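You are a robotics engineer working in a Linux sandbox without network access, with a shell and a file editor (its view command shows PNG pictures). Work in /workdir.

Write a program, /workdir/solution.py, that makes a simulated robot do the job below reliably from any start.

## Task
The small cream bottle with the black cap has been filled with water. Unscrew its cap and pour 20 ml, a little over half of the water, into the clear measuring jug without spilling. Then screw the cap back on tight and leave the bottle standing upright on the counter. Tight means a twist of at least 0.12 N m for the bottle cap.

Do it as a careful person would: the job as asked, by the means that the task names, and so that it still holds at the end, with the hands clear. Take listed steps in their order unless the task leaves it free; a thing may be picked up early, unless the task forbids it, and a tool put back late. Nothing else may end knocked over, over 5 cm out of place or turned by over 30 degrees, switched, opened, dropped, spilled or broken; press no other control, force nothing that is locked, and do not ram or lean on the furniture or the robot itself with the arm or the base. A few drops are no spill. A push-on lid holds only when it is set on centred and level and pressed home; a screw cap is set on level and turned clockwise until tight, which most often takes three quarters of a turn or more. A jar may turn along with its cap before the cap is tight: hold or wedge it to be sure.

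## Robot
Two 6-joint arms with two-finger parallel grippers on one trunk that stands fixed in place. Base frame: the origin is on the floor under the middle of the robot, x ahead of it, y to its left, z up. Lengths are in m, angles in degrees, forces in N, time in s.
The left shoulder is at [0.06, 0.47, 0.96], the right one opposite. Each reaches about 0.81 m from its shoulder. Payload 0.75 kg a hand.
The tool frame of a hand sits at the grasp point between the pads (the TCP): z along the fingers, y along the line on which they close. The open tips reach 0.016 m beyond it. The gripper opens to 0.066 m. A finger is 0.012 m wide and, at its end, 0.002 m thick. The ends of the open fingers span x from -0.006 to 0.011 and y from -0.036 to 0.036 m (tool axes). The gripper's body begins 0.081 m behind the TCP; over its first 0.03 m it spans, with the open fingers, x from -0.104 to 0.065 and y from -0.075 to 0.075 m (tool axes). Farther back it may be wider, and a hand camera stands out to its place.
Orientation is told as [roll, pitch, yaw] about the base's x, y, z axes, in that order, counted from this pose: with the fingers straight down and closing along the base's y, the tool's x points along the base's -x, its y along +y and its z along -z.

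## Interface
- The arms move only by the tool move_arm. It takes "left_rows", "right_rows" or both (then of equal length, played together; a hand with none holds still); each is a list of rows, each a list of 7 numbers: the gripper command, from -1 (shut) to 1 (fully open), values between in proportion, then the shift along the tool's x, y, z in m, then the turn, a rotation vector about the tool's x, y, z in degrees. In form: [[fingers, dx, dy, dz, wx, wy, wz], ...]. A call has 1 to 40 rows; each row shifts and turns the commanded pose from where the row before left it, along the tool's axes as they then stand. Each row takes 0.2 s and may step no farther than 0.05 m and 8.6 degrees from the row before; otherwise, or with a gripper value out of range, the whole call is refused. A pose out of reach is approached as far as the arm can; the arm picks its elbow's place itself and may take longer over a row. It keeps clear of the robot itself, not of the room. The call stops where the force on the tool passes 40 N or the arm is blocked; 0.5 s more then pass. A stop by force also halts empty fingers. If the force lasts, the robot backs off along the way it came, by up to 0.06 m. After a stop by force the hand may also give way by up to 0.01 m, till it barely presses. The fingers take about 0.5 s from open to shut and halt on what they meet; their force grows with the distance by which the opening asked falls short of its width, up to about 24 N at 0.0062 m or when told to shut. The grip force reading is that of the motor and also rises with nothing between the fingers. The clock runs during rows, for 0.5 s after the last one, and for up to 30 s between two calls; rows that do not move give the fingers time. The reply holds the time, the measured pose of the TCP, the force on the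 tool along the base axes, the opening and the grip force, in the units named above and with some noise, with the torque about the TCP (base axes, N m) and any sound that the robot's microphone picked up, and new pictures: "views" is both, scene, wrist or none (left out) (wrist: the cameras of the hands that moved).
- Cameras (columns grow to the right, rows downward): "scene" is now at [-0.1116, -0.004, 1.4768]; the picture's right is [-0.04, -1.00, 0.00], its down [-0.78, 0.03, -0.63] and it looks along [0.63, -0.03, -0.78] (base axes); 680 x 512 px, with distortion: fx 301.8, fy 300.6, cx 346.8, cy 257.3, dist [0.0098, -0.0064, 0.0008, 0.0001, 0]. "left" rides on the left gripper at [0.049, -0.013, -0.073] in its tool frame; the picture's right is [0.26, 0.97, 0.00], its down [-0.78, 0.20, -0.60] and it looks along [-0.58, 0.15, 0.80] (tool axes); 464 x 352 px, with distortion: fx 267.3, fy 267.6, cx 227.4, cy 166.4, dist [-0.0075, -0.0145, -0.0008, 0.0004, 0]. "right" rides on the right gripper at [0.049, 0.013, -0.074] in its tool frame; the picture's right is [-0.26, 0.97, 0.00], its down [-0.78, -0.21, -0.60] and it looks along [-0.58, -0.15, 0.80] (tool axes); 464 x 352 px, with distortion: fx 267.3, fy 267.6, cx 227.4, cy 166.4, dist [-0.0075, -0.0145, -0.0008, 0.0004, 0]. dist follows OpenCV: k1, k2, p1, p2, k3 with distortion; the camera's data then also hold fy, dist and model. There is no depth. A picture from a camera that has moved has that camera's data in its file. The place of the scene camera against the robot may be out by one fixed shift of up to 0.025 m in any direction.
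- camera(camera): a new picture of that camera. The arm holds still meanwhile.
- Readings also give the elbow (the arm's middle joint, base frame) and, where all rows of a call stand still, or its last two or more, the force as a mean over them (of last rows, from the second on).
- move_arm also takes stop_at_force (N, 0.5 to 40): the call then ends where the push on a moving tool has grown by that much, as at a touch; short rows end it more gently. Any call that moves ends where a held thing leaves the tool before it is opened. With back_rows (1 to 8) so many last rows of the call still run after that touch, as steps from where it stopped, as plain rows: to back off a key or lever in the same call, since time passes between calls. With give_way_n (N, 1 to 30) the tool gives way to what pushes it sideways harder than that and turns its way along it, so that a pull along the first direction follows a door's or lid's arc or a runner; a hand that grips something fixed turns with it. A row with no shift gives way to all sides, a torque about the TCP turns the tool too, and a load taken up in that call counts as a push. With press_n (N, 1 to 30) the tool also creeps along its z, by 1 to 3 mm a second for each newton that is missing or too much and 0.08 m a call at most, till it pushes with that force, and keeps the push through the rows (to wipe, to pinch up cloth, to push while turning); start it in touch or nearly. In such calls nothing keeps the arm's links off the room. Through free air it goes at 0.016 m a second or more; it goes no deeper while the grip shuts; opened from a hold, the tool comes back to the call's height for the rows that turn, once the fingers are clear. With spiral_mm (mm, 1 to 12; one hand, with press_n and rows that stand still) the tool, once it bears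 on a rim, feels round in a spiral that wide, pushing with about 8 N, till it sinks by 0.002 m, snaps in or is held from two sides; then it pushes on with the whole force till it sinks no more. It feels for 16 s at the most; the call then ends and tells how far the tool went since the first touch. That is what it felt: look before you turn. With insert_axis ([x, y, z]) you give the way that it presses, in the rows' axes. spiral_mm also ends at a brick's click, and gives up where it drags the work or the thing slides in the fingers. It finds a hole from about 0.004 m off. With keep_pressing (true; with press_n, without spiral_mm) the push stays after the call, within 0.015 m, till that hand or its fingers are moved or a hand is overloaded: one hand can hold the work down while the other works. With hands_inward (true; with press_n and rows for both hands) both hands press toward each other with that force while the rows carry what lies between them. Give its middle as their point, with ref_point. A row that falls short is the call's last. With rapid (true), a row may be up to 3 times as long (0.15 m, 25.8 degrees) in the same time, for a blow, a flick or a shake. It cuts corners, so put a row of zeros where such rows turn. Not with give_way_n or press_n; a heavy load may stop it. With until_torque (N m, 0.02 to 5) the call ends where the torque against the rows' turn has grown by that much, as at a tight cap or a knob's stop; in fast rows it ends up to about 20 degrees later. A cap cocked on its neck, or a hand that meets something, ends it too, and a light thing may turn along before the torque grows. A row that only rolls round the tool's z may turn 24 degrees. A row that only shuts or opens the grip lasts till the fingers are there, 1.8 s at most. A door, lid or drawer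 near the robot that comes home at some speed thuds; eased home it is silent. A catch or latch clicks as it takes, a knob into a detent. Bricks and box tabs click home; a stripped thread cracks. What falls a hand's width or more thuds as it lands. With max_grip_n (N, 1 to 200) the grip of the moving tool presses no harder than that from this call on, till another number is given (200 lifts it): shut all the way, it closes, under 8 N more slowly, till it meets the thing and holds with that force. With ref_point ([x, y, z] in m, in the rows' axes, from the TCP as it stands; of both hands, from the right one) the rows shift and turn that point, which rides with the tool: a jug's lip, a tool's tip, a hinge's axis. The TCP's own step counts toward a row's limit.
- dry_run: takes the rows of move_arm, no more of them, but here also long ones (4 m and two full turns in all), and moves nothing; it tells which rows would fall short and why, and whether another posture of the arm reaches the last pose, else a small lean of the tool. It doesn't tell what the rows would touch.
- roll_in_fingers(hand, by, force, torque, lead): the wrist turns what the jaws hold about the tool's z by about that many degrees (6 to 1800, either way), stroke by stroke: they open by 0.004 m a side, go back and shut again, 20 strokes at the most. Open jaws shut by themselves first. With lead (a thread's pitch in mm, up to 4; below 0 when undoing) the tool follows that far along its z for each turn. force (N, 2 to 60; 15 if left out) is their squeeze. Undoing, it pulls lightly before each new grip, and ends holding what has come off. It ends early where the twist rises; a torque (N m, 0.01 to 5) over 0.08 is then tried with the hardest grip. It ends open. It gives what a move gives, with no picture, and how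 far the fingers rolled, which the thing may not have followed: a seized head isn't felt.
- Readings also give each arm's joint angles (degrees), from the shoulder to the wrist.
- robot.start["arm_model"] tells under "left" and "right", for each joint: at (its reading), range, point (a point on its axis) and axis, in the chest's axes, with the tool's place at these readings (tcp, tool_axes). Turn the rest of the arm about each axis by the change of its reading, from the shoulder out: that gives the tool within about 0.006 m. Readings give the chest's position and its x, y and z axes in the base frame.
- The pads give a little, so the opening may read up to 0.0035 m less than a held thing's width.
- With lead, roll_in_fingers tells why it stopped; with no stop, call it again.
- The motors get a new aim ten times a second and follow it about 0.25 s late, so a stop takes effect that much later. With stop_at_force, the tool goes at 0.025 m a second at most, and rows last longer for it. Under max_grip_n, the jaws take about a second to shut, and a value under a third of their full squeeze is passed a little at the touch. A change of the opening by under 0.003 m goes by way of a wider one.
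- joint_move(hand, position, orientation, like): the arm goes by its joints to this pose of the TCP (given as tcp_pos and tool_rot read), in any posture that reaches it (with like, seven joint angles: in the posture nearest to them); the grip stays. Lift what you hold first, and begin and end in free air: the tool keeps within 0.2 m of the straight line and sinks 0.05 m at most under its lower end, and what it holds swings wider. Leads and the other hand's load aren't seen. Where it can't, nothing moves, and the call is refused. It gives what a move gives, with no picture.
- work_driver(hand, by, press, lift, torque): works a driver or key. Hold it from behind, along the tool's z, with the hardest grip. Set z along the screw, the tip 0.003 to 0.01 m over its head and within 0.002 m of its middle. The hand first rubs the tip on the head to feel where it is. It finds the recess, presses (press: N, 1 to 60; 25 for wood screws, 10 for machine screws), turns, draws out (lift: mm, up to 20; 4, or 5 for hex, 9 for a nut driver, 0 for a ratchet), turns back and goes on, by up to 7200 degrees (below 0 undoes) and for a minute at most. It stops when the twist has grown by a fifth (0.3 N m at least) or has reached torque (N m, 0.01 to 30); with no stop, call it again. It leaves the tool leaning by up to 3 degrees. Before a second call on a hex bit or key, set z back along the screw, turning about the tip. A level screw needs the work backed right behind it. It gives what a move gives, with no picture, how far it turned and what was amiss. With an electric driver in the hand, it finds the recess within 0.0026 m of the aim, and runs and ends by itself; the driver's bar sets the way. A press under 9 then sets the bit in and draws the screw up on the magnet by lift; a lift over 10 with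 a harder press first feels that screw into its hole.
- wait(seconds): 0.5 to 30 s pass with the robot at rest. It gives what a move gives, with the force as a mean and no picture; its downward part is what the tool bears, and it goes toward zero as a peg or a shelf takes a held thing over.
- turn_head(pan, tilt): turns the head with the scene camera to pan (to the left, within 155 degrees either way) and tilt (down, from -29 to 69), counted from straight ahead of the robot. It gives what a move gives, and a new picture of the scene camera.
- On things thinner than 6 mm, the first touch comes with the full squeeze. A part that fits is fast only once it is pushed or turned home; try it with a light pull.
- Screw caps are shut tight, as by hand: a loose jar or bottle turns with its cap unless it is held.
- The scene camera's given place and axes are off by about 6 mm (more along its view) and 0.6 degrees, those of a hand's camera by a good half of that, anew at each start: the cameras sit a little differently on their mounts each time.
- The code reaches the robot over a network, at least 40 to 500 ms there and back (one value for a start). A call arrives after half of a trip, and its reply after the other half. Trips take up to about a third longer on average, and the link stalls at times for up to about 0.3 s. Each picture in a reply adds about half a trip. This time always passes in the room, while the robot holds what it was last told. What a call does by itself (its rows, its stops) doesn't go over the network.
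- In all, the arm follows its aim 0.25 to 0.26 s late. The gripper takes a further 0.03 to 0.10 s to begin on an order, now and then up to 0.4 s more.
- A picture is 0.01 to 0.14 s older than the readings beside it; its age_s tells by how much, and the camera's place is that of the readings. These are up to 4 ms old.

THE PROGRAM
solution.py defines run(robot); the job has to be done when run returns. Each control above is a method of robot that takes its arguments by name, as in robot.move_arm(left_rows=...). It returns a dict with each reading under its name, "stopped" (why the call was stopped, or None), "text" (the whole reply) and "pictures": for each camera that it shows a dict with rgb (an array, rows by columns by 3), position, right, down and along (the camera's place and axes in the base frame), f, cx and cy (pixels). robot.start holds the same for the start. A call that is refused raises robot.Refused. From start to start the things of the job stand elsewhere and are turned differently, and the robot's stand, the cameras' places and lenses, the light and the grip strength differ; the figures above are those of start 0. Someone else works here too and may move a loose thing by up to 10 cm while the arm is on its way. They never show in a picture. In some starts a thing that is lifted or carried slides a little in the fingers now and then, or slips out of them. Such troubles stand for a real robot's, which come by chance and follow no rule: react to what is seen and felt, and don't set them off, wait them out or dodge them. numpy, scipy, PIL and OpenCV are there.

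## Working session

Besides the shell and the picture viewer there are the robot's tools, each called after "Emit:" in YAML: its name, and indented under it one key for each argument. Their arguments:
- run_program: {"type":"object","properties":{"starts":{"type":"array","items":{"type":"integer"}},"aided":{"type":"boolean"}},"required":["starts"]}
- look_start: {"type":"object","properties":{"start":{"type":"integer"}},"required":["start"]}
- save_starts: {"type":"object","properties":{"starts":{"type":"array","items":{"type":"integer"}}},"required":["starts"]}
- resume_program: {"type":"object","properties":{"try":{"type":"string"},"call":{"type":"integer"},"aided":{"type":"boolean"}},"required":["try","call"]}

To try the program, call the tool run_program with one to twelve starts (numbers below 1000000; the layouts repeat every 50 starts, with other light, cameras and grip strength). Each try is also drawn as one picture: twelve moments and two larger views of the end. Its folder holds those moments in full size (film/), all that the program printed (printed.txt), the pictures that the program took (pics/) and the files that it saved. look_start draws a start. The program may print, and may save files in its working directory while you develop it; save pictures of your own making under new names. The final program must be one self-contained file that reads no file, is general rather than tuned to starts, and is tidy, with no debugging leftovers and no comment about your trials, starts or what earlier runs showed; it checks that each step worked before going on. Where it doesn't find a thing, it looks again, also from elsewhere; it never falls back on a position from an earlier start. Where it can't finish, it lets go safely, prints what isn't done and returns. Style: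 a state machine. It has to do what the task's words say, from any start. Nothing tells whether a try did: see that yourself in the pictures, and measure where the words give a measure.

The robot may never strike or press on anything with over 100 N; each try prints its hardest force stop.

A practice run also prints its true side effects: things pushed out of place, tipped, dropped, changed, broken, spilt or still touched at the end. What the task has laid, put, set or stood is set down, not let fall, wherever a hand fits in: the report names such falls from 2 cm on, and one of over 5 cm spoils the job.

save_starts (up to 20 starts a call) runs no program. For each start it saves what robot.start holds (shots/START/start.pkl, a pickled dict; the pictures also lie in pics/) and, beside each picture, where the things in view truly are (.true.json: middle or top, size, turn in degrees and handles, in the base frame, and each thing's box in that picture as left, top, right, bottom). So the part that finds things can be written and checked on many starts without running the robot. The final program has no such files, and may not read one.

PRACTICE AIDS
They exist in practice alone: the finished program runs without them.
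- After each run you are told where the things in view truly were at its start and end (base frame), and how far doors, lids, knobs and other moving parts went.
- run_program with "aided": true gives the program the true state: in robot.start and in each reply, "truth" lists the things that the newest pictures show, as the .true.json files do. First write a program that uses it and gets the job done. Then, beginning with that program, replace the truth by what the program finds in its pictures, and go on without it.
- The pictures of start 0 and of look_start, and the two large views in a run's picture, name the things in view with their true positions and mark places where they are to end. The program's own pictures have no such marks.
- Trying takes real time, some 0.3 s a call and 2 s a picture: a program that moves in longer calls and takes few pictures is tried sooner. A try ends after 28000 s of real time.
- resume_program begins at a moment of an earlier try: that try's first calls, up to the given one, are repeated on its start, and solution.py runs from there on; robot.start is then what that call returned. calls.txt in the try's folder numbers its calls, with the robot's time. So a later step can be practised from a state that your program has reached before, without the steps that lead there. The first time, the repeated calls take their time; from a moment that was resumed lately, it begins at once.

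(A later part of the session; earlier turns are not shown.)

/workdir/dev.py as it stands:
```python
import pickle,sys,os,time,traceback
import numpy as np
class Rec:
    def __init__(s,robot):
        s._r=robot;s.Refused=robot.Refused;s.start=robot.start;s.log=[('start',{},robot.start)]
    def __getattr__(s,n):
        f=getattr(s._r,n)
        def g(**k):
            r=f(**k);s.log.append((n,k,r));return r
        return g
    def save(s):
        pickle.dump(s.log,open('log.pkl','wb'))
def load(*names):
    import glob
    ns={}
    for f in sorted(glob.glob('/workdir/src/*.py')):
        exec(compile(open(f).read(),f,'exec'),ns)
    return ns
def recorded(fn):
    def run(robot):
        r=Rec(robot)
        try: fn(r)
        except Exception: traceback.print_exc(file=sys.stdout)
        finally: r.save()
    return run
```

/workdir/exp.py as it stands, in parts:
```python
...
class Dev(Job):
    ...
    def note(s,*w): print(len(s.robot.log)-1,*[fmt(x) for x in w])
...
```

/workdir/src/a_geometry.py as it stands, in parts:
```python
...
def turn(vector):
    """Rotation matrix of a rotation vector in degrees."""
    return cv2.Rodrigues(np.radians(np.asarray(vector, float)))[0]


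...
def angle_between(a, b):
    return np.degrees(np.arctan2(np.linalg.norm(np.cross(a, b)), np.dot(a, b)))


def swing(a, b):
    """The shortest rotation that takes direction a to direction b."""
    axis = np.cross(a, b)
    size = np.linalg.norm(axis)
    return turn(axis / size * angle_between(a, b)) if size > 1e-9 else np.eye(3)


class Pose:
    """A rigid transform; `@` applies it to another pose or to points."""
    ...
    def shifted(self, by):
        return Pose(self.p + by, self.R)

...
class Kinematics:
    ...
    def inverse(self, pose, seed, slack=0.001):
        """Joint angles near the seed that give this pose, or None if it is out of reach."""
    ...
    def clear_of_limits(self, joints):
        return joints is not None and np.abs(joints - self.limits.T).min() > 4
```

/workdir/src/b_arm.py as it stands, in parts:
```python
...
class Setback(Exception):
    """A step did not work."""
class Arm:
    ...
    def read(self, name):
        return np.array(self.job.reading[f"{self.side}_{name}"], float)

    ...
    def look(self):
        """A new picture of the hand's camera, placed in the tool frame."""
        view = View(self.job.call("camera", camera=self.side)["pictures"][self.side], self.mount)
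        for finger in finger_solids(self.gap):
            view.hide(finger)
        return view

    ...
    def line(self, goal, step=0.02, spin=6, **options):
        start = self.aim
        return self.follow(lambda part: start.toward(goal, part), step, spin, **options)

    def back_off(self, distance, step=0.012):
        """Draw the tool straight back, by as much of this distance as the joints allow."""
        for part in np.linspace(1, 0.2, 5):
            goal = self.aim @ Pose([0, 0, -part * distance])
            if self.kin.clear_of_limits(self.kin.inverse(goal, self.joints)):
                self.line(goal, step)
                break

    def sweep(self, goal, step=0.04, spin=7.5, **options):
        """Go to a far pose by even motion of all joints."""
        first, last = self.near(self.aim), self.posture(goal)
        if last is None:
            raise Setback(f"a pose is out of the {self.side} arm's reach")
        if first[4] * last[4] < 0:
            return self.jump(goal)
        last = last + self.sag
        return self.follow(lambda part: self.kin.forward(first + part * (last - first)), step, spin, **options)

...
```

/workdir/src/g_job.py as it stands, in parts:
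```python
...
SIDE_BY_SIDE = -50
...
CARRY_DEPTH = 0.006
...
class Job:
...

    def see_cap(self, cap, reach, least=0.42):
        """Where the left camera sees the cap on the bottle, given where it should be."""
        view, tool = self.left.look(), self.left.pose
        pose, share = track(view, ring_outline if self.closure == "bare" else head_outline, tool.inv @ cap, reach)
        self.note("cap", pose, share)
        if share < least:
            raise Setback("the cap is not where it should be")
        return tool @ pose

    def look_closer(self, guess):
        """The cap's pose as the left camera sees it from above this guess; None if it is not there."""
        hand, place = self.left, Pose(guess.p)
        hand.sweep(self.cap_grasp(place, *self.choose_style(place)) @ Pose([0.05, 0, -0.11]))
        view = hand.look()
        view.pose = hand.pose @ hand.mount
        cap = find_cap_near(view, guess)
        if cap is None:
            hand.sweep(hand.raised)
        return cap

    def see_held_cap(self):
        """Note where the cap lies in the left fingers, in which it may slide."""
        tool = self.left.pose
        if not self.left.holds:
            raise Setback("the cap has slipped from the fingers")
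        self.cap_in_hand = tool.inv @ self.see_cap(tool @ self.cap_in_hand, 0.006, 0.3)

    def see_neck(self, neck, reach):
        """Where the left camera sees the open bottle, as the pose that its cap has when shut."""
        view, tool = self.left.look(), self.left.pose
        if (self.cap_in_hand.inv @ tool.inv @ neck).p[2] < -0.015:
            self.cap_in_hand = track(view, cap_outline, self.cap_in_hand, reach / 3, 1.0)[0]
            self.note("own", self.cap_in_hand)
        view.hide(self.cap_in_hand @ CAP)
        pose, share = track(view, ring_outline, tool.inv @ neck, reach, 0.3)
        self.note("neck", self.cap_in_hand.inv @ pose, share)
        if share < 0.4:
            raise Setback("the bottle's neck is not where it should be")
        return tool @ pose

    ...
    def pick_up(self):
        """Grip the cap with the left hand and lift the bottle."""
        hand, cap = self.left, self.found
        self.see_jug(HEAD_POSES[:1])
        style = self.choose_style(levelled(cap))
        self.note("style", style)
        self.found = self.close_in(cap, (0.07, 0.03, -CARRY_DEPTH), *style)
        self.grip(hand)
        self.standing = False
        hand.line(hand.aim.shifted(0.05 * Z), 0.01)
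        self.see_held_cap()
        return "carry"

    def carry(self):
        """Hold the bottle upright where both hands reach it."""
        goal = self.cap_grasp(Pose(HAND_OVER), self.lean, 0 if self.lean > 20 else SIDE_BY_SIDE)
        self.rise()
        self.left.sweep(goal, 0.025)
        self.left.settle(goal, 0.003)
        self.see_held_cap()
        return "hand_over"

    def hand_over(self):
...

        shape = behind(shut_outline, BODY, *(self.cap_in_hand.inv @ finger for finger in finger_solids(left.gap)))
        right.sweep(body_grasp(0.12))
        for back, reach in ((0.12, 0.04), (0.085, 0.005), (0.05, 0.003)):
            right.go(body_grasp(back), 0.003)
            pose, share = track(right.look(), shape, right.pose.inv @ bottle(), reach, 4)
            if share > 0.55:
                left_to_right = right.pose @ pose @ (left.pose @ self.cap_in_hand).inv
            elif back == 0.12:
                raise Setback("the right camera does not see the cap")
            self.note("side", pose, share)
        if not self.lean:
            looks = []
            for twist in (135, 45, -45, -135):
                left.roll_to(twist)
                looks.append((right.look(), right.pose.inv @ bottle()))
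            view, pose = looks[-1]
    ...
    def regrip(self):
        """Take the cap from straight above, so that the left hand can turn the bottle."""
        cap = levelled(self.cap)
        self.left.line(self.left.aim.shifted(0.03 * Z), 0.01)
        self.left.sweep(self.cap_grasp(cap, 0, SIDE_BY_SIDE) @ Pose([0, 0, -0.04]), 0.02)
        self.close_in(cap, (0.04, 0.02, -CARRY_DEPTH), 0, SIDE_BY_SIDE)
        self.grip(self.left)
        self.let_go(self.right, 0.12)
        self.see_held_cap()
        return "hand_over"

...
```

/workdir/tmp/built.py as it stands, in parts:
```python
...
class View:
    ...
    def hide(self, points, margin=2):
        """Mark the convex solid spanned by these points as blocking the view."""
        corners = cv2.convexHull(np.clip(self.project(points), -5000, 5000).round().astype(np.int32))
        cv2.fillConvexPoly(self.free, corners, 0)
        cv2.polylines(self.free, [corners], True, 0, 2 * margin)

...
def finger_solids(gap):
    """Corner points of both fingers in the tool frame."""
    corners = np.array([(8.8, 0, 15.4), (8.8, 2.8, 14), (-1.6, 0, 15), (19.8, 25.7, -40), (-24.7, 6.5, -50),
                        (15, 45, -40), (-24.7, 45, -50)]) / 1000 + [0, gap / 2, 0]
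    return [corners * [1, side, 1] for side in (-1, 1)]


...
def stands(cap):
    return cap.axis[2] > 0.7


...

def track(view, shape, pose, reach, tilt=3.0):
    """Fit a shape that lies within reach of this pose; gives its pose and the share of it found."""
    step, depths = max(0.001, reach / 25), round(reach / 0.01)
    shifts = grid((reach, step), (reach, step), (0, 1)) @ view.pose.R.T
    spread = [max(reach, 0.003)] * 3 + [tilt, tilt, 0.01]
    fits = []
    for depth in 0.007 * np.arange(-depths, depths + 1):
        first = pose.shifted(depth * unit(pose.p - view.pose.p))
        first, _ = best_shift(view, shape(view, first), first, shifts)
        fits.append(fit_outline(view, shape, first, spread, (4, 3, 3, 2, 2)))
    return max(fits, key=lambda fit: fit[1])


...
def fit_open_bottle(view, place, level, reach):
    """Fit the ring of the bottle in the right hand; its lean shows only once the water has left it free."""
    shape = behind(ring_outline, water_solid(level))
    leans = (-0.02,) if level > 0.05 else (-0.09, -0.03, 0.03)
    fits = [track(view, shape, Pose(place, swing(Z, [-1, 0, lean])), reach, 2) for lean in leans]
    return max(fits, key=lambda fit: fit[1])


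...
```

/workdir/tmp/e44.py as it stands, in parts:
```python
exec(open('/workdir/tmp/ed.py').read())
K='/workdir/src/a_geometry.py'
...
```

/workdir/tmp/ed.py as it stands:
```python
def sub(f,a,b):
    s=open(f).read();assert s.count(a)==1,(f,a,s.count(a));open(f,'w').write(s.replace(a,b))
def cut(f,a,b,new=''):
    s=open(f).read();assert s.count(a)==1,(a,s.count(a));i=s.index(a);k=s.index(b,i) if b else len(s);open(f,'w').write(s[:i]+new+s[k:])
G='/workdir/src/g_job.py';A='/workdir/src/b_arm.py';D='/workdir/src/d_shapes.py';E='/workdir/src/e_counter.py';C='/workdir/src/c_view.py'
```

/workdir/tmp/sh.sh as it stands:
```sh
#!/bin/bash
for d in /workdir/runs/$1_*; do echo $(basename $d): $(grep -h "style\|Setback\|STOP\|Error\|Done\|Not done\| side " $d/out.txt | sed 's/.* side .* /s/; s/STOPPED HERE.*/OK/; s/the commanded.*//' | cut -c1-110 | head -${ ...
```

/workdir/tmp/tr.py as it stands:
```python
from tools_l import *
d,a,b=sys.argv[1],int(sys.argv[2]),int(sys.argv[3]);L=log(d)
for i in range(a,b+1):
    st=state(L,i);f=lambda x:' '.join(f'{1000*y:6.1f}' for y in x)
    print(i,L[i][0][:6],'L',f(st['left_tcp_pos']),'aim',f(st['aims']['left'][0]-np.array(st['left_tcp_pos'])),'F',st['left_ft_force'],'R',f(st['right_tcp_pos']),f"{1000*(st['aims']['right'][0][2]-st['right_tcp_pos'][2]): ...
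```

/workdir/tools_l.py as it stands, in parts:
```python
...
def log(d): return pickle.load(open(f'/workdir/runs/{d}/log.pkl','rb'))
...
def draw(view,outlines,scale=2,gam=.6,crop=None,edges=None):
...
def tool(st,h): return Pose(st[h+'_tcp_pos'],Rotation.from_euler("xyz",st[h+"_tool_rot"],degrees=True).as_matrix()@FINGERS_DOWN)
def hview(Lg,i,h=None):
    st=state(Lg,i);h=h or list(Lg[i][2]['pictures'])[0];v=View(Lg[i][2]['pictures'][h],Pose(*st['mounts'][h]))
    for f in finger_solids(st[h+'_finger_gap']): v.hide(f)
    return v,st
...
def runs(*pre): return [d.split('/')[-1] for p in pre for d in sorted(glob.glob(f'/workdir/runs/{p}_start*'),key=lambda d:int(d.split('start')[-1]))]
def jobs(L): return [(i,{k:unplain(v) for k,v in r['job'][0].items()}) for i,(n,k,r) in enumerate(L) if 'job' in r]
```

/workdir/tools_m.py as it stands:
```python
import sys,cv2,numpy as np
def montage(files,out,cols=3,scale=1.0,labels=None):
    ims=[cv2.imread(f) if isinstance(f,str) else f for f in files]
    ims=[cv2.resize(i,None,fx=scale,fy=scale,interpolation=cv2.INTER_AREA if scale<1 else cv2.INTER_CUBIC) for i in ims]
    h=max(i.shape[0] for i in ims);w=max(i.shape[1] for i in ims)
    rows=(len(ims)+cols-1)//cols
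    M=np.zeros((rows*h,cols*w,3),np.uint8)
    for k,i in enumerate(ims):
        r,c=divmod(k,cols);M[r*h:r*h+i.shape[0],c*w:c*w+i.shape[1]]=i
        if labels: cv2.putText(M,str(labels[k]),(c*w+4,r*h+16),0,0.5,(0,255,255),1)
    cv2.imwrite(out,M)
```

Emit:
run_program:
  starts: [100,101,102,103,104,106,108,110]
  aided: true

```text
start 100: the program ran to its end; ended at 446 s after 295 calls; force stops 19, the hardest at 40 N; side effects: gel is still touched; picture: runs/044_start100/film.png
truly, at the start (base frame, m): shower gel bottle middle [0.241, 0.228, 0.845], turned 97.0 degrees; measuring jug middle [0.298, -0.219, 0.872], turned 107.0 degrees; bottle cap middle [0.241, 0.228, 0.886], turned 97.0 degrees
truly, at the end (base frame, m): shower gel bottle middle [0.256, 0.194, 1.078], turned 92.0 degrees; measuring jug middle [0.298, -0.219, 0.872], turned 107.0 degrees; bottle cap middle [0.263, 0.184, 1.117], turned 92.0 degrees
  return _methods._mean(a, axis=axis, dtype=dtype,
  ret = um.true_divide(

start 101: the program ran to its end; ended at 303 s after 184 calls; force stops 3, the hardest at 45 N; side effects: gel is still touched; picture: runs/044_start101/film.png
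truly, at the start (base frame, m): shower gel bottle middle [0.475, 0.162, 0.845], turned -165.0 degrees; measuring jug middle [0.378, -0.26, 0.872], turned 55.0 degrees; bottle cap middle [0.475, 0.162, 0.886], turned -165.0 degrees
truly, at the end (base frame, m): shower gel bottle middle [0.269, 0.181, 1.082], turned 151.0 degrees; measuring jug middle [0.378, -0.26, 0.872], turned 55.0 degrees; bottle cap middle [0.273, 0.184, 1.122], turned 151.0 degrees
truly, parts that move: basin stopper slides from 0 (shut) to 13 (open) mm: 13 at the start, 13 to 13 on the way, 13 at the end; top drawer slides from 0 (shut) to 380 (open) mm: 0 at the start, 0 to 0 on the way, 0 at the end; left cupboard door turns from 0 (shut) to 100 (open) degrees: 0 at the start, 0 to 0 on the way, 0 at the end

start 102: the program ran to its end; ended at 337 s after 171 calls; force stops 1, the hardest at 51 N; side effects: gel is still touched; picture: runs/044_start102/film.png
truly, at the start (base frame, m): shower gel bottle middle [0.311, 0.356, 0.845], turned -132.0 degrees; measuring jug middle [0.398, -0.151, 0.872], turned 75.0 degrees; bottle cap middle [0.311, 0.356, 0.886], turned -132.0 degrees
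truly, at the end (base frame, m): shower gel bottle middle [0.265, 0.181, 1.07], turned -106.0 degrees; measuring jug middle [0.398, -0.151, 0.872], turned 75.0 degrees; bottle cap middle [0.269, 0.178, 1.11], turned -106.0 degrees
truly, parts that move: top drawer slides from 0 (shut) to 380 (open) mm: 0 at the start, 0 to 0 on the way, 0 at the end; left cupboard door turns from 0 (shut) to 100 (open) degrees: 0 at the start, 0 to 0 on the way, 0 at the end

start 103: the program ran to its end; ended at 238 s after 123 calls; force stops 0; side effects: gel is still touched; picture: runs/044_start103/film.png
truly, at the start (base frame, m): shower gel bottle middle [0.477, 0.129, 0.845], turned -114.0 degrees; measuring jug middle [0.36, -0.007, 0.872], turned 134.0 degrees; bottle cap middle [0.477, 0.129, 0.886], turned -114.0 degrees
truly, at the end (base frame, m): shower gel bottle middle [0.277, 0.187, 1.078], turned 167.0 degrees; measuring jug middle [0.36, -0.007, 0.872], turned 134.0 degrees; bottle cap middle [0.276, 0.185, 1.119], turned 167.0 degrees
truly, parts that move: basin stopper slides from 0 (shut) to 13 (open) mm: 13 at the start, 13 to 13 on the way, 13 at the end; top drawer slides from 0 (shut) to 380 (open) mm: 0 at the start, 0 to 0 on the way, 0 at the end

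start 104: the program ran to its end; ended at 229 s after 131 calls; force stops 0; side effects: gel is still touched; picture: runs/044_start104/film.png
truly, at the start (base frame, m): shower gel bottle middle [0.418, 0.109, 0.845], turned 123.0 degrees; measuring jug middle [0.406, -0.043, 0.872], turned 109.0 degrees; bottle cap middle [0.418, 0.109, 0.886], turned 123.0 degrees
truly, at the end (base frame, m): shower gel bottle middle [0.283, 0.188, 1.074], turned 146.0 degrees; measuring jug middle [0.406, -0.043, 0.872], turned 109.0 degrees; bottle cap middle [0.284, 0.183, 1.115], turned 146.0 degrees
truly, parts that move: left cupboard door turns from 0 (shut) to 100 (open) degrees: 0 at the start, 0 to 0 on the way, 0 at the end

start 106: the program ran to its end; ended at 229 s after 127 calls; force stops 0; side effects: gel is still touched; picture: runs/044_start106/film.png
truly, at the start (base frame, m): shower gel bottle middle [0.328, 0.206, 0.845], turned -133.0 degrees; measuring jug middle [0.414, 0.003, 0.872], turned 154.0 degrees; bottle cap middle [0.328, 0.206, 0.886], turned -133.0 degrees
truly, at the end (base frame, m): shower gel bottle middle [0.288, 0.192, 1.071], turned 166.0 degrees; measuring jug middle [0.414, 0.003, 0.872], turned 154.0 degrees; bottle cap middle [0.288, 0.195, 1.112], turned 166.0 degrees
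truly, parts that move: top drawer slides from 0 (shut) to 380 (open) mm: 0 at the start, 0 to 0 on the way, 0 at the end; left cupboard door turns from 0 (shut) to 100 (open) degrees: 0 at the start, 0 to 0 on the way, 0 at the end

start 108: the program ran to its end; ended at 189 s after 87 calls; force stops 0; side effects: gel tipped; picture: runs/044_start108/film.png
truly, at the start (base frame, m): shower gel bottle middle [0.358, 0.046, 0.845], turned -62.0 degrees; measuring jug middle [0.378, -0.153, 0.872], turned 144.0 degrees; bottle cap middle [0.358, 0.046, 0.886], turned -62.0 degrees
truly, at the end (base frame, m): shower gel bottle middle [0.412, 0.062, 0.816], turned -73.0 degrees; measuring jug middle [0.378, -0.153, 0.872], turned 144.0 degrees; cleaning cloth middle [0.686, -0.245, 0.818]
truly, parts that move: towel ring turns from 0 (shut) to 100 (open) degrees: 0 at the start, 0 to 0 on the way, 0 at the end

start 110: the program ran to its end; ended at 193 s after 87 calls; force stops 0; side effects: gel tipped; picture: runs/044_start110/film.png
truly, at the start (base frame, m): shower gel bottle middle [0.531, 0.101, 0.845], turned 20.0 degrees; measuring jug middle [0.421, -0.288, 0.872], turned -143.0 degrees; bottle cap middle [0.531, 0.101, 0.886], turned 20.0 degrees
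truly, at the end (base frame, m): shower gel bottle middle [0.505, 0.051, 0.816], turned -29.0 degrees; measuring jug middle [0.421, -0.288, 0.872], turned -143.0 degrees; cleaning cloth middle [0.736, -0.295, 0.818]; round tray middle [0.742, -0.295, 0.815], turned -90.0 degrees
truly, parts that move: basin stopper slides from 0 (shut) to 13 (open) mm: 13 at the start, 13 to 13 on the way, 13 at the end
```

```bash
cd /workdir; tmp/sh.sh 044
```

```text
044_start100: 32 style (65 0)|s0.9762|s0|s0|Setback in hand_over: the right hand missed its grip.|Setback in hand_over: the right camera does not see the cap.|Setback in hand_over: the right camera does not see the cap.|Setback in hand_over: the right camera does not see the cap.|s0.7222|s0|s0|Setback in regrip: the cap is not where it should be.|Setback in regrip: the left arm fell short of its goal.|Setback in regrip: the left arm fell short of its goal.|Setback in regrip: the left arm fell short of its goal.|Setback in regrip: the left arm fell short of its goal.|
044_start101: 32 style (65 0)|47 move_arm STOP stopped in row 2 (left hand): the force on the tool passed its limit at 45 N (the readings ar|Setback in pick_up: the left arm was stopped: stopped in row 2 (left hand): the force on the tool passed its l|59 style (65 0)|76 move_arm STOP stopped in row 3 (left hand): the force on the tool passed its limit at 43 N (the readings ar|Setback in pick_up: the left arm was stopped: stopped in row 3 (left hand): the force on the tool passed its l|88 style (65 0)|109 move_arm STOP stopped in row 1 (left hand): the force on the tool passed its limit at 45 N (the readings a|Setback in pick_up: the left arm was stopped: stopped in row 1 (left hand): the force on the tool passed its l|s1|s1|s1|s1|s0.9697|s1|182 OK|
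044_start102: 32 style (65 0)|53 move_arm STOP stopped in row 1 (left hand): the force on the tool passed its limit at 51 N (the readings ar|Setback in pick_up: the left arm was stopped: stopped in row 1 (left hand): the force on the tool passed its l|Setback in hand_over: the right camera does not see the cap.|s0.5532|s0.3469|s0.4318|Setback in regrip: the cap is not where it should be.|Setback in regrip: the left arm fell short of its goal.|Setback in regrip: the left arm fell short of its goal.|Setback in regrip: the left arm fell short of its goal.|Setback in regrip: the left arm fell short of its goal.|Setback in take_back: the cap is not where it should be.|Setback in take_back: the cap is not where it should be.|Setback in take_back: the cap is not where it should be.|Setback in take_back: the cap is not where it should be.|
044_start103: 31 style (65 0)|s1|s1|s1|s0.9844|s1|s1|121 OK|Not done: pouring 20 ml, screwing the cap on tight, standing the bottle on the counter.|
044_start104: 32 style (65 0)|s1|s1|s1|s0.9828|s1|s1|129 OK|Not done: pouring 20 ml, screwing the cap on tight, standing the bottle on the counter.|
044_start106: 32 style (65 0)|s1|s0.9524|s0.9091|s1|s1|s1|125 OK|Not done: pouring 20 ml, screwing the cap on tight, standing the bottle on the counter.|
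044_start108: Setback in pick_up: the bottle is out of reach.|Setback in pick_up: the bottle is out of reach.|Setback in pick_up: the bottle is out of reach.|Setback in pick_up: the bottle is out of reach.|Setback in pick_up: the bottle is out of reach.|Not done: pouring 20 ml, screwing the cap on tight, standing the bottle on the counter.|
044_start110: Setback in pick_up: the bottle is out of reach.|Setback in pick_up: the bottle is out of reach.|Setback in pick_up: the bottle is out of reach.|Setback in pick_up: the bottle is out of reach.|Setback in pick_up: the bottle is out of reach.|Not done: pouring 20 ml, screwing the cap on tight, standing the bottle on the counter.|
```

```bash
cd /workdir; sed -n '/style/,$p' runs/044_start100/out.txt | head -42 | cut -c1-150; echo; ./py tmp/tr.py 044_start101 40 48 | cut -c1-90; sed -n '/style/,$p' runs/044_start102/out.txt | head -30 | cut -c1-150
```

```text
32 style (65 0)
37 cap [-5.0 1.7 71.1][-0.941 0.016 -0.338] 0.8
40 cap [-7.5 0.2 33.1][-0.924 -0.000 -0.382] 0.7333
44 cap [-8.0 0.2 -1.4][-0.920 -0.014 -0.392] 0.7111
45 gap 0.0211
47 cap [-8.2 0.3 1.1][-0.930 0.024 -0.366] 0.7708
47 == carry t 83.1 ([0.277 0.187 0.835] 64 70)
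53 cap [-1.3 -0.6 -7.0][-0.932 0.046 -0.361] 0.6122
53 == hand_over t 94.4 ([0.282 0.173 1.093] 28 87)
58 side [-10.9 -36.1 160.2][-0.990 0.090 -0.106] 0.9762
62 side [-49.6 -5.3 87.5][-1.000 -0.002 0.001] 0
66 side [-52.1 -2.6 51.1][-1.000 0.003 -0.001] 0
70 gap 0
Setback in hand_over: the right hand missed its grip.
71 == recover t 122.2 ([0.283 0.174 1.092] 26 87)
73 recover True False t 124.9 ([0.283 0.174 1.092] 26 87)
77 == carry t 136.1 ([0.283 0.174 1.092] 26 87)
80 cap [-1.4 0.1 -7.5][-0.915 0.067 -0.398] 0.6531
80 == hand_over t 138.5 ([0.283 0.172 1.093] 26 87)
Setback in hand_over: the right camera does not see the cap.
84 == recover t 146.3 ([0.283 0.173 1.092] 26 87)
86 recover True False t 149.4 ([0.282 0.173 1.091] 26 87)
90 == carry t 159.1 ([0.282 0.173 1.090] 26 87)
93 cap [0.1 -0.7 -9.4][-0.917 0.047 -0.395] 0.4898
93 == hand_over t 161.5 ([0.283 0.173 1.090] 26 87)
Setback in hand_over: the right camera does not see the cap.
96 == recover t 168.1 ([0.282 0.173 1.089] 25 87)
98 recover True False t 171.2 ([0.282 0.173 1.088] 25 87)
102 == carry t 180.9 ([0.282 0.173 1.088] 25 87)
106 cap [-1.9 -0.0 -7.0][-0.908 0.053 -0.415] 0.6667
106 == hand_over t 184.5 ([0.281 0.175 1.091] 25 87)
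Setback in hand_over: the right camera does not see the cap.
110 == recover t 192.6 ([0.282 0.175 1.091] 25 87)
112 recover True False t 195.7 ([0.282 0.175 1.091] 25 87)
116 == carry t 205.4 ([0.282 0.175 1.091] 25 87)
119 cap [-0.4 -0.1 -9.2][-0.901 0.056 -0.430] 0.449
119 == hand_over t 207.8 ([0.283 0.175 1.092] 25 87)
123 side [-67.1 15.3 152.7][-0.999 0.031 0.027] 0.7222
127 side [-48.5 -5.3 87.1][-1.000 0.000 -0.002] 0
136 side [-50.2 -1.6 51.4][-1.000 0.002 0.006] 0
141 gap 0.0202
144 == regrip t 246.8 ([0.254 0.199 1.087] 6 95)

40 camera L  422.8  259.3  845.4 aim    2.7   -1.1    7.7 F [1.6, 0.8, -1.5] R  479.6 -470
41 move_a L  430.0  250.0  819.2 aim    5.4   -3.6    4.3 F [-10.8, 5.5, 4.3] R  479.6 -47
42 move_a L  431.1  247.7  816.2 aim    4.3   -3.4    1.3 F [-17.3, 11.1, 10.9] R  479.3 -
43 move_a L  431.2  248.0  816.1 aim   -0.4   -0.4   -5.1 F [-5.5, 7.1, 18.4] R  479.4 -47
44 move_a L  431.6  248.0  816.2 aim   -1.5    0.2   -8.0 F [-3.9, 8.8, 27.0] R  479.4 -47
45 move_a L  431.6  247.9  816.3 aim   -2.4    0.2  -10.6 F [-4.4, 8.6, 28.9] R  479.4 -47
46 move_a L  431.7  247.6  816.3 aim   -0.4   -0.3  -11.3 F [-14.3, 15.5, 32.6] R  479.4 -
47 move_a L  431.9  247.8  816.6 aim    0.9    0.2  -12.9 F [0.8, -1.0, -1.7] R  479.4 -47
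48 wait L  431.8  247.7  816.6 aim    0.1    0.1    0.0 F [2.4, -1.0, 2.5] R  479.4 -470.2
32 style (65 0)
37 cap [-2.6 -3.9 74.6][-0.904 0.019 -0.427] 0.6889
41 cap [-7.9 3.9 36.5][-0.908 0.003 -0.420] 0.7778
52 cap [-6.6 3.1 1.1][-0.908 0.003 -0.418] 0.6111
53 move_arm STOP stopped in row 1 (left hand): the force on the tool passed its limit at 51 N (the readings are from after the stop); the commanded po
53 WORDS ['stops so far: 1, the hardest at 51 N']
Setback in pick_up: the left arm was stopped: stopped in row 1 (left hand): the force on the tool passed its limit at 51 N (the readings are from afte
53 == recover t 113.4 ([0.322 0.302 0.816] 90 -178)
54 WORDS ['stops so far: 1, the hardest at 51 N']
55 WORDS ['stops so far: 1, the hardest at 51 N']
55 recover True False t 116.9 ([0.322 0.302 0.816] 90 -178)
55 == carry t 116.9 ([0.322 0.302 0.816] 90 -178)
56 WORDS ['stops so far: 1, the hardest at 51 N']
57 WORDS ['stops so far: 1, the hardest at 51 N']
58 WORDS ['stops so far: 1, the hardest at 51 N']
59 cap [-8.4 1.4 13.7][-0.914 0.004 -0.406] 0.7368
59 == hand_over t 127.4 ([0.289 0.170 1.080] 22 -110)
60 WORDS ['stops so far: 1, the hardest at 51 N']
61 WORDS ['stops so far: 1, the hardest at 51 N']
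62 WORDS ['stops so far: 1, the hardest at 51 N']
Setback in hand_over: the right camera does not see the cap.
63 == recover t 137.1 ([0.289 0.170 1.079] 22 -110)
64 WORDS ['stops so far: 1, the hardest at 51 N']
65 WORDS ['stops so far: 1, the hardest at 51 N']
65 recover True False t 142.3 ([0.289 0.170 1.079] 22 -110)
66 WORDS ['stops so far: 1, the hardest at 51 N']
67 WORDS ['stops so far: 1, the hardest at 51 N']
68 WORDS ['stops so far: 1, the hardest at 51 N']
69 WORDS ['stops so far: 1, the hardest at 51 N']
69 == carry t 153.8 ([0.289 0.170 1.079] 22 -110)
```

```bash
cd /workdir; grep -h "out of reach" runs/044_start10[02]/out.txt | cut -c1-220 | sort | uniq | head -5; cat > tmp/pv.py <<'EOF'
from tools_l import *
ims=[];lab=[]
for d,ids in (('044_start100',(47,53,80)),('044_start102',(59,69)),('044_start104',None),('044_start103',None),('038_start74',None),('035_start55',None)):
    L=log(d)
    J=dict(jobs(L))
    if ids is None: ids=[int(l.split()[0]) for l in open(f'runs/{d}/out.txt') if '== carry' in l or '== hand_over' in l][:2]
    for i in ids:
        v,st=hview(L,i,'left')
        for f in finger_solids(st['left_finger_gap']): v.hide(f)
        c=J[i]['cap_in_hand'];t=tool(st,'left');o=[]
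        tilt=[x['tilt'] for x in st['truth'] if 'shower' in x['name']]
        best=None
        for a in (-45,-30,-15,0,15,30):
            mid=(c@MIDDLE_TO_TOP.inv).p
            p,s=track(v,head_outline,Pose(mid,turn(a*Y)@c.R)@MIDDLE_TO_TOP,.006,4)
            o.append(f'{a}:{s:.2f}/{angle_between(p.axis,-Z):.0f}/{angle_between((t@p).axis,Z):.0f}')
            if best is None or s>best[1]: best=(p,s)
        print(d,i,'true tilt',tilt,*o)
        ims.append(draw(v,[(np.vstack([CAP,RING])[::3],best[0])],1.2,.6,(100,60,260,260)));lab.append(f'{d[9:]}:{i}')
montage(ims,'tmp/a.png',5,1,lab)
EOF
./py tmp/pv.py
```

```text
104 WORDS ['left hand out of reach, approached as far as the arm can: row 4 (row 4: joint 5 at its end (1 is at the shoulder); short by 0.004 m and 0.0 degrees)', 'stops so far: 1, the hardest at 51 N']
110 WORDS ['left hand out of reach, approached as far as the arm can: row 2 (row 2: joint 5 at its end (1 is at the shoulder); short by 0.005 m and 0.0 degrees)', 'stops so far: 1, the hardest at 51 N']
116 WORDS ['left hand out of reach, approached as far as the arm can: row 2 (row 2: joint 5 at its end (1 is at the shoulder); short by 0.005 m and 0.0 degrees)', 'stops so far: 1, the hardest at 51 N']
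122 WORDS ['left hand out of reach, approached as far as the arm can: row 2 (row 2: joint 5 at its end (1 is at the shoulder); short by 0.004 m and 0.0 degrees)', 'stops so far: 1, the hardest at 51 N']
156 WORDS ['left hand out of reach, approached as far as the arm can: row 5 (row 5: joint 5 at its end (1 is at the shoulder); short by 0.008 m and 0.0 degrees)']
044_start100 47 true tilt [64] -45:1.00/37/64 -30:1.00/38/65 -15:0.61/46/72 0:0.79/68/95 15:0.65/79/105 30:0.61/95/122
044_start100 53 true tilt [28] -45:0.72/36/29 -30:0.91/41/24 -15:0.91/42/23 0:0.40/70/6 15:0.58/87/23 30:0.60/97/32
044_start100 80 true tilt [26] -45:0.51/24/42 -30:0.93/43/22 -15:0.93/43/22 0:0.67/66/4 15:0.63/88/23 30:0.67/93/29
044_start102 59 true tilt [22] -45:0.39/24/41 -30:0.91/47/18 -15:0.91/47/18 0:0.74/66/1 15:0.65/92/28 30:0.65/93/28Traceback (most recent call last):
  File "<string>", line 1, in <module>
    import sys;sys.path.insert(0,'/workdir');exec(compile(open('tmp/pv.py').read(),'tmp/pv.py','exec'))
                                             ~~~~^^^^^^^^^^^^^^^^^^^^^^^^^^^^^^^^^^^^^^^^^^^^^^^^^^^^^^
  File "tmp/pv.py", line 8, in <module>
    v,st=hview(L,i,'left')
         ~~~~~^^^^^^^^^^^^
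  File "/workdir/tools_l.py", line 31, in hview
    st=state(Lg,i);h=h or list(Lg[i][2]['pictures'])[0];v=View(Lg[i][2]['pictures'][h],Pose(*st['mounts'][h]))
                                                               ~~~~~~~~~~~~~~~~~~~~^^^
KeyError: 'left'
```

View /workdir/tmp/a.png

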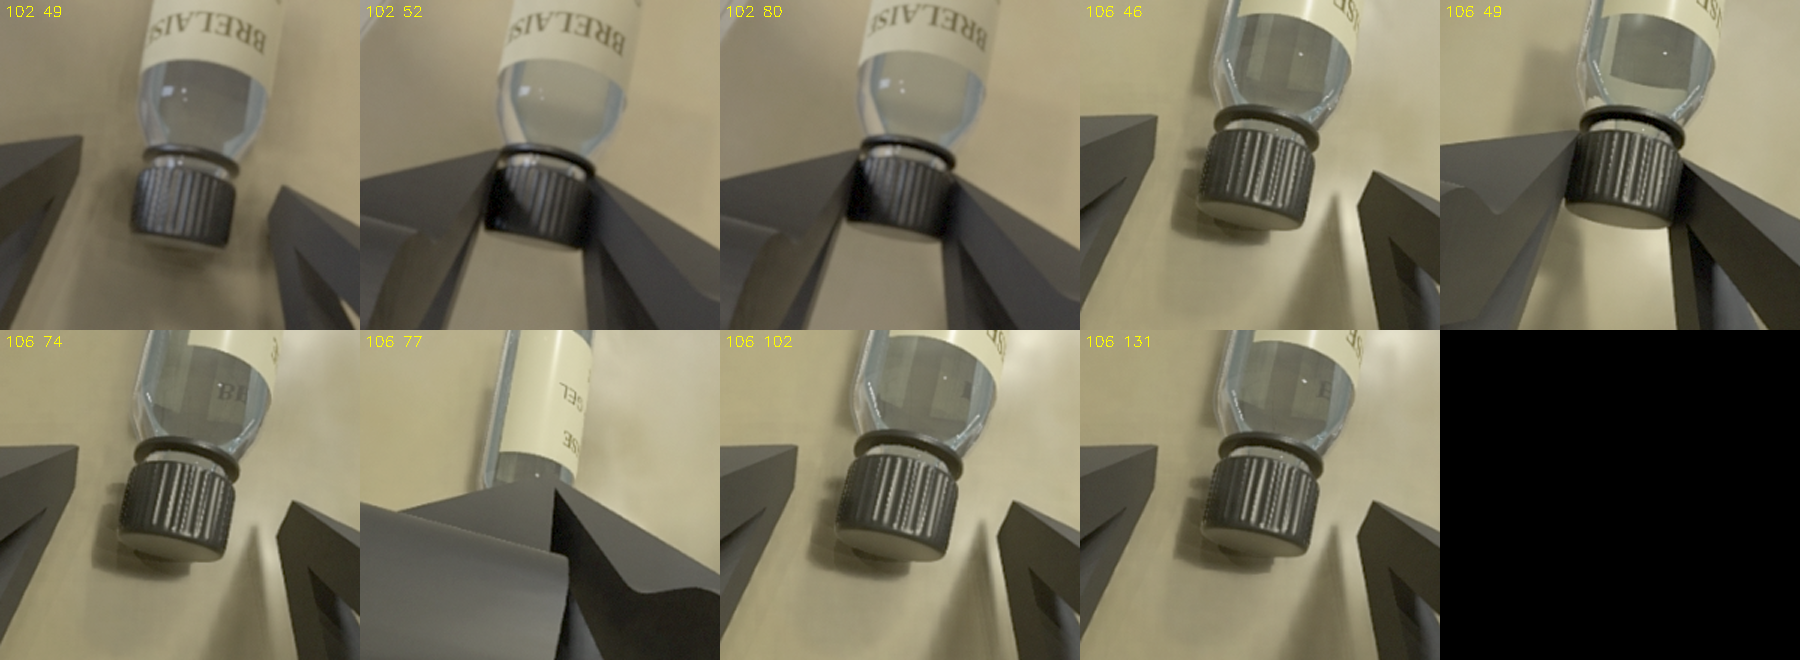

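```bash
cd /workdir; cat > tmp/e45.py <<'EOF'
exec(open('/workdir/tmp/ed.py').read())
cut(A,'    def back_off(self','    def sweep(self, goal','''    def shift(self, by, step=0.012):
        """Move in a straight line by as much of this shift as the joints allow."""
        for part in np.linspace(1, 0.2, 5):
            goal = self.aim.shifted(part * by)
            if self.kin.clear_of_limits(self.kin.inverse(goal, self.joints)):
                self.line(goal, step)
                break

    def back_off(self, distance, step=0.012):
        self.shift(-distance * self.aim.axis, step)

''')
sub(G,'self.left.line(self.left.aim.shifted(0.03 * Z), 0.01)','self.left.shift(0.03 * Z)')
cut(G,'    def see_cap(self','    def look_closer','''    def see_cap(self, cap, reach, least=0.42, pivots=(0,)):
        """Where the left camera sees the cap on the bottle, given where it should be."""
        view, tool = self.left.look(), self.left.pose
        cap, shape = tool.inv @ cap, ring_outline if self.closure == "bare" else head_outline
        pose, share = best_fit(track(view, shape, Pose(cap.p, turn(-pivot * Y) @ cap.R), reach) for pivot in pivots)
        self.note("cap", pose, share)
        if share < least:
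            raise Setback("the cap is not where it should be")
        return tool @ pose

''')
cut(G,'    def see_held_cap(self','    def see_neck','''    def see_held_cap(self):
        """Note where the cap lies in the left fingers, in which it may slide, or pivot if they lean."""
        tool, pivots = self.left.pose, (0, 20, 40) if self.lean else (0,)
        if not self.left.holds:
            raise Setback("the cap has slipped from the fingers")
        self.cap_in_hand = tool.inv @ self.see_cap(tool @ self.cap_in_hand, 0.006, 0.3, pivots)
        if self.lean:
            self.lean = angle_between(self.cap_in_hand.axis, -Z)

''')
sub(G,'0 if self.lean > 20 else SIDE_BY_SIDE','0 if self.lean > 25 else SIDE_BY_SIDE')
sub(G,'''        self.see_held_cap()
        return "hand_over"

    def hand_over''','''        self.see_held_cap()
        if angle_between((self.left.pose @ self.cap_in_hand).axis, Z) > 10:
            raise Setback("the bottle hangs askew")
        return "hand_over"

    def hand_over''')
sub(G,'elif back == 0.12:','elif back > 0.05:')
sub(G,'(0.07, 0.03, -CARRY_DEPTH), *style)','(0.07, 0.03, -CARRY_DEPTH if stands(cap) else 0), *style)')
sub(D,'''def track(view''','''def best_fit(fits):
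    return max(fits, key=lambda fit: fit[1])


def track(view''')
sub(D,'''(4, 3, 3, 2, 2)))
    return max(fits, key=lambda fit: fit[1])''','''(4, 3, 3, 2, 2)))
    return best_fit(fits)''')
sub(D,'''    fits = [track(view, shape, Pose(place, swing(Z, [-1, 0, lean])), reach, 2) for lean in leans]
    return max(fits, key=lambda fit: fit[1])''','''    return best_fit(track(view, shape, Pose(place, swing(Z, [-1, 0, lean])), reach, 2) for lean in leans)''')
EOF
./py tmp/e45.py; cat > tmp/side.py <<'EOF'
from tools_l import *
for d in runs('021','022','028','035','038','041','042'):
    v=[float(l.split()[-1]) for l in open(f'runs/{d}/out.txt') if ' side ' in l]
    if len(v)>=3 and min(v)<.8: print(d,v,[l.split('style')[1].strip() for l in open(f'runs/{d}/out.txt') if 'style' in l])
EOF
./py tmp/side.py
```

```text
022_start25 [0.9649, 0.9118, 0.7917] ['(0 0)']
028_start29 [0.9315, 0.9, 0.7778] ['(0 0)']
028_start55 [0.9296, 0.68, 0.1667, 0.9848, 1.0, 1.0] ['(30 0)']
028_start61 [1.0, 0.9667, 0.36, 1.0, 1.0, 1.0] ['(20 0)']
035_start29 [0.9577, 0.8929, 0.7692] ['(0 0)']
038_start79 [0.9767, 0.875, 0.6923] ['(0 0)']
```

Emit:
run_program:
  starts: [100,101,102,103,104,106,107,109]
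  aided: true

```text
start 100: the program ran to its end; ended at 194 s after 121 calls; force stops 0; side effects: gel is still touched; picture: runs/045_start100/film.png
truly, at the start (base frame, m): shower gel bottle middle [0.241, 0.228, 0.845], turned 97.0 degrees; measuring jug middle [0.298, -0.219, 0.872], turned 107.0 degrees; bottle cap middle [0.241, 0.228, 0.886], turned 97.0 degrees
truly, at the end (base frame, m): shower gel bottle middle [0.277, 0.181, 1.085], turned 162.0 degrees; measuring jug middle [0.298, -0.219, 0.872], turned 107.0 degrees; bottle cap middle [0.275, 0.182, 1.126], turned 162.0 degrees

start 101: the program ran to its end; ended at 200 s after 125 calls; force stops 0; side effects: gel is still touched; picture: runs/045_start101/film.png
truly, at the start (base frame, m): shower gel bottle middle [0.475, 0.162, 0.845], turned -165.0 degrees; measuring jug middle [0.378, -0.26, 0.872], turned 55.0 degrees; bottle cap middle [0.475, 0.162, 0.886], turned -165.0 degrees
truly, at the end (base frame, m): shower gel bottle middle [0.272, 0.184, 1.082], turned 168.0 degrees; measuring jug middle [0.378, -0.26, 0.872], turned 55.0 degrees; bottle cap middle [0.272, 0.183, 1.123], turned 168.0 degrees
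truly, parts that move: basin stopper slides from 0 (shut) to 13 (open) mm: 13 at the start, 13 to 13 on the way, 13 at the end; top drawer slides from 0 (shut) to 380 (open) mm: 0 at the start, 0 to 0 on the way, 0 at the end

start 102: the program ran to its end; ended at 436 s after 211 calls; force stops 0; side effects: none; picture: runs/045_start102/film.png
truly, at the start (base frame, m): shower gel bottle middle [0.311, 0.356, 0.845], turned -132.0 degrees; measuring jug middle [0.398, -0.151, 0.872], turned 75.0 degrees; bottle cap middle [0.311, 0.356, 0.886], turned -132.0 degrees
truly, at the end (base frame, m): shower gel bottle middle [0.385, 0.239, 0.845], turned -152.0 degrees; measuring jug middle [0.398, -0.151, 0.872], turned 75.0 degrees; bottle cap middle [0.385, 0.239, 0.886], turned -152.0 degrees
truly, parts that move: top drawer slides from 0 (shut) to 380 (open) mm: 0 at the start, 0 to 0 on the way, 0 at the end; left cupboard door turns from 0 (shut) to 100 (open) degrees: 0 at the start, 0 to 0 on the way, 0 at the end

start 103: the program ran to its end; ended at 242 s after 123 calls; force stops 0; side effects: gel is still touched; picture: runs/045_start103/film.png
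truly, at the start (base frame, m): shower gel bottle middle [0.477, 0.129, 0.845], turned -114.0 degrees; measuring jug middle [0.36, -0.007, 0.872], turned 134.0 degrees; bottle cap middle [0.477, 0.129, 0.886], turned -114.0 degrees
truly, at the end (base frame, m): shower gel bottle middle [0.278, 0.183, 1.079], turned 165.0 degrees; measuring jug middle [0.36, -0.007, 0.872], turned 134.0 degrees; bottle cap middle [0.276, 0.181, 1.12], turned 165.0 degrees
truly, parts that move: basin stopper slides from 0 (shut) to 13 (open) mm: 13 at the start, 13 to 13 on the way, 13 at the end; top drawer slides from 0 (shut) to 380 (open) mm: 0 at the start, 0 to 0 on the way, 0 at the end

start 104: the program ran to its end; ended at 238 s after 133 calls; force stops 0; side effects: gel is still touched; picture: runs/045_start104/film.png
truly, at the start (base frame, m): shower gel bottle middle [0.418, 0.109, 0.845], turned 123.0 degrees; measuring jug middle [0.406, -0.043, 0.872], turned 109.0 degrees; bottle cap middle [0.418, 0.109, 0.886], turned 123.0 degrees
truly, at the end (base frame, m): shower gel bottle middle [0.288, 0.182, 1.074], turned 155.0 degrees; measuring jug middle [0.406, -0.043, 0.872], turned 109.0 degrees; bottle cap middle [0.285, 0.179, 1.115], turned 155.0 degrees
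truly, parts that move: left cupboard door turns from 0 (shut) to 100 (open) degrees: 0 at the start, 0 to 0 on the way, 0 at the end

start 106: the program ran to its end; ended at 220 s after 126 calls; force stops 0; side effects: gel is still touched; picture: runs/045_start106/film.png
truly, at the start (base frame, m): shower gel bottle middle [0.328, 0.206, 0.845], turned -133.0 degrees; measuring jug middle [0.414, 0.003, 0.872], turned 154.0 degrees; bottle cap middle [0.328, 0.206, 0.886], turned -133.0 degrees
truly, at the end (base frame, m): shower gel bottle middle [0.285, 0.193, 1.069], turned 157.0 degrees; measuring jug middle [0.414, 0.003, 0.872], turned 154.0 degrees; bottle cap middle [0.287, 0.194, 1.11], turned 157.0 degrees
truly, parts that move: top drawer slides from 0 (shut) to 380 (open) mm: 0 at the start, 0 to 0 on the way, 0 at the end; left cupboard door turns from 0 (shut) to 100 (open) degrees: 0 at the start, 0 to 0 on the way, 0 at the end

start 107: the program ran to its end; ended at 586 s after 196 calls; force stops 2, the hardest at 40 N; side effects: gel tipped; picture: runs/045_start107/film.png
truly, at the start (base frame, m): shower gel bottle middle [0.363, 0.174, 0.845], turned 95.0 degrees; measuring jug middle [0.285, -0.038, 0.872], turned 127.0 degrees; bottle cap middle [0.363, 0.174, 0.886], turned 95.0 degrees
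truly, at the end (base frame, m): shower gel bottle middle [0.357, 0.117, 0.816], turned 174.0 degrees; measuring jug middle [0.292, -0.045, 0.872], turned 117.0 degrees
truly, parts that move: towel ring turns from 0 (shut) to 100 (open) degrees: 0 at the start, 0 to 0 on the way, 0 at the end

start 109: the program ran to its end; ended at 298 s after 159 calls; force stops 0; side effects: gel is still touched; picture: runs/045_start109/film.png
truly, at the start (base frame, m): shower gel bottle middle [0.324, 0.138, 0.845], turned 108.0 degrees; measuring jug middle [0.44, 0.012, 0.872], turned 104.0 degrees; bottle cap middle [0.324, 0.138, 0.886], turned 108.0 degrees
truly, at the end (base frame, m): shower gel bottle middle [0.29, 0.192, 1.072], turned 166.0 degrees; measuring jug middle [0.44, 0.012, 0.872], turned 104.0 degrees; bottle cap middle [0.29, 0.191, 1.113], turned 166.0 degrees
truly, parts that move: left cupboard door turns from 0 (shut) to 100 (open) degrees: 0 at the start, 0 to 0 on the way, 0 at the end; top drawer slides from 0 (shut) to 380 (open) mm: 0 at the start, 0 to 0 on the way, 0 at the end
```

```bash
cd /workdir; tmp/sh.sh 045
```

```text
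045_start100: 32 style (65 0)|s1|s1|s1|s0.9434|s1|s1|119 OK|Not done: pouring 20 ml, screwing the cap on tight, standing the bottle on the counter.|
045_start101: 32 style (65 0)|s1|s0.8214|s0.8462|s1|s1|s1|123 OK|Not done: pouring 20 ml, screwing the cap on tight, standing the bottle on the counter.|
045_start102: 36 style (65 0)|59 move_arm STOP stopped in row 8 (left hand): the held thing left the tool; |Setback in carry: the left arm was stopped: stopped in row 8 (left hand): the held thing left the tool; |71 style (65 0)|s0.9091|s0.9744|s0.8919|Setback in regrip: the cap is not where it should be.|Setback in regrip: the cap is not where it should be.|Setback in regrip: the cap is not where it should be.|Setback in regrip: the cap is not where it should be.|Setback in regrip: the cap is not where it should be.|Not done: pouring 20 ml, screwing the cap on tight.|
045_start103: 32 style (65 0)|s1|s1|s1|s0.9697|s1|s1|121 OK|Not done: pouring 20 ml, screwing the cap on tight, standing the bottle on the counter.|
045_start104: 32 style (65 0)|s0.8649|s0.8611|s0.8108|s0.9833|s1|s1|131 OK|Not done: pouring 20 ml, screwing the cap on tight, standing the bottle on the counter.|
045_start106: 32 style (65 0)|s1|s0.96|s0.9231|s1|s0.9778|s1|124 OK|Not done: pouring 20 ml, screwing the cap on tight, standing the bottle on the counter.|
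045_start107: Setback in survey: the bottle was not found.|Setback in survey: the bottle was not found.|118 style (65 0)|122 move_arm STOP stopped in row 4 (left hand): the force on the tool passed its limit at 40 N (the readings a|Setback in pick_up: the left arm was stopped: stopped in row 4 (left hand): the force on the tool passed its l|Setback in survey: the bottle was not found.|185 style (65 0)|189 move_arm STOP stopped in row 4 (left hand): the force on the tool passed its limit at 40 N (the readings a|Setback in pick_up: the left arm was stopped: stopped in row 4 (left hand): the force on the tool passed its l|Not done: pouring 20 ml, screwing the cap on tight, standing the bottle on the counter.|
045_start109: 32 style (65 0)|51 move_arm STOP stopped in row 8 (left hand): the held thing left the tool; |Setback in carry: the left arm was stopped: stopped in row 8 (left hand): the held thing left the tool; |63 style (65 0)|s1|s1|s1|s1|s1|s0.9667|157 OK|Not done: pouring 20 ml, screwing the cap on tight, standing the bottle on the counter.|
```

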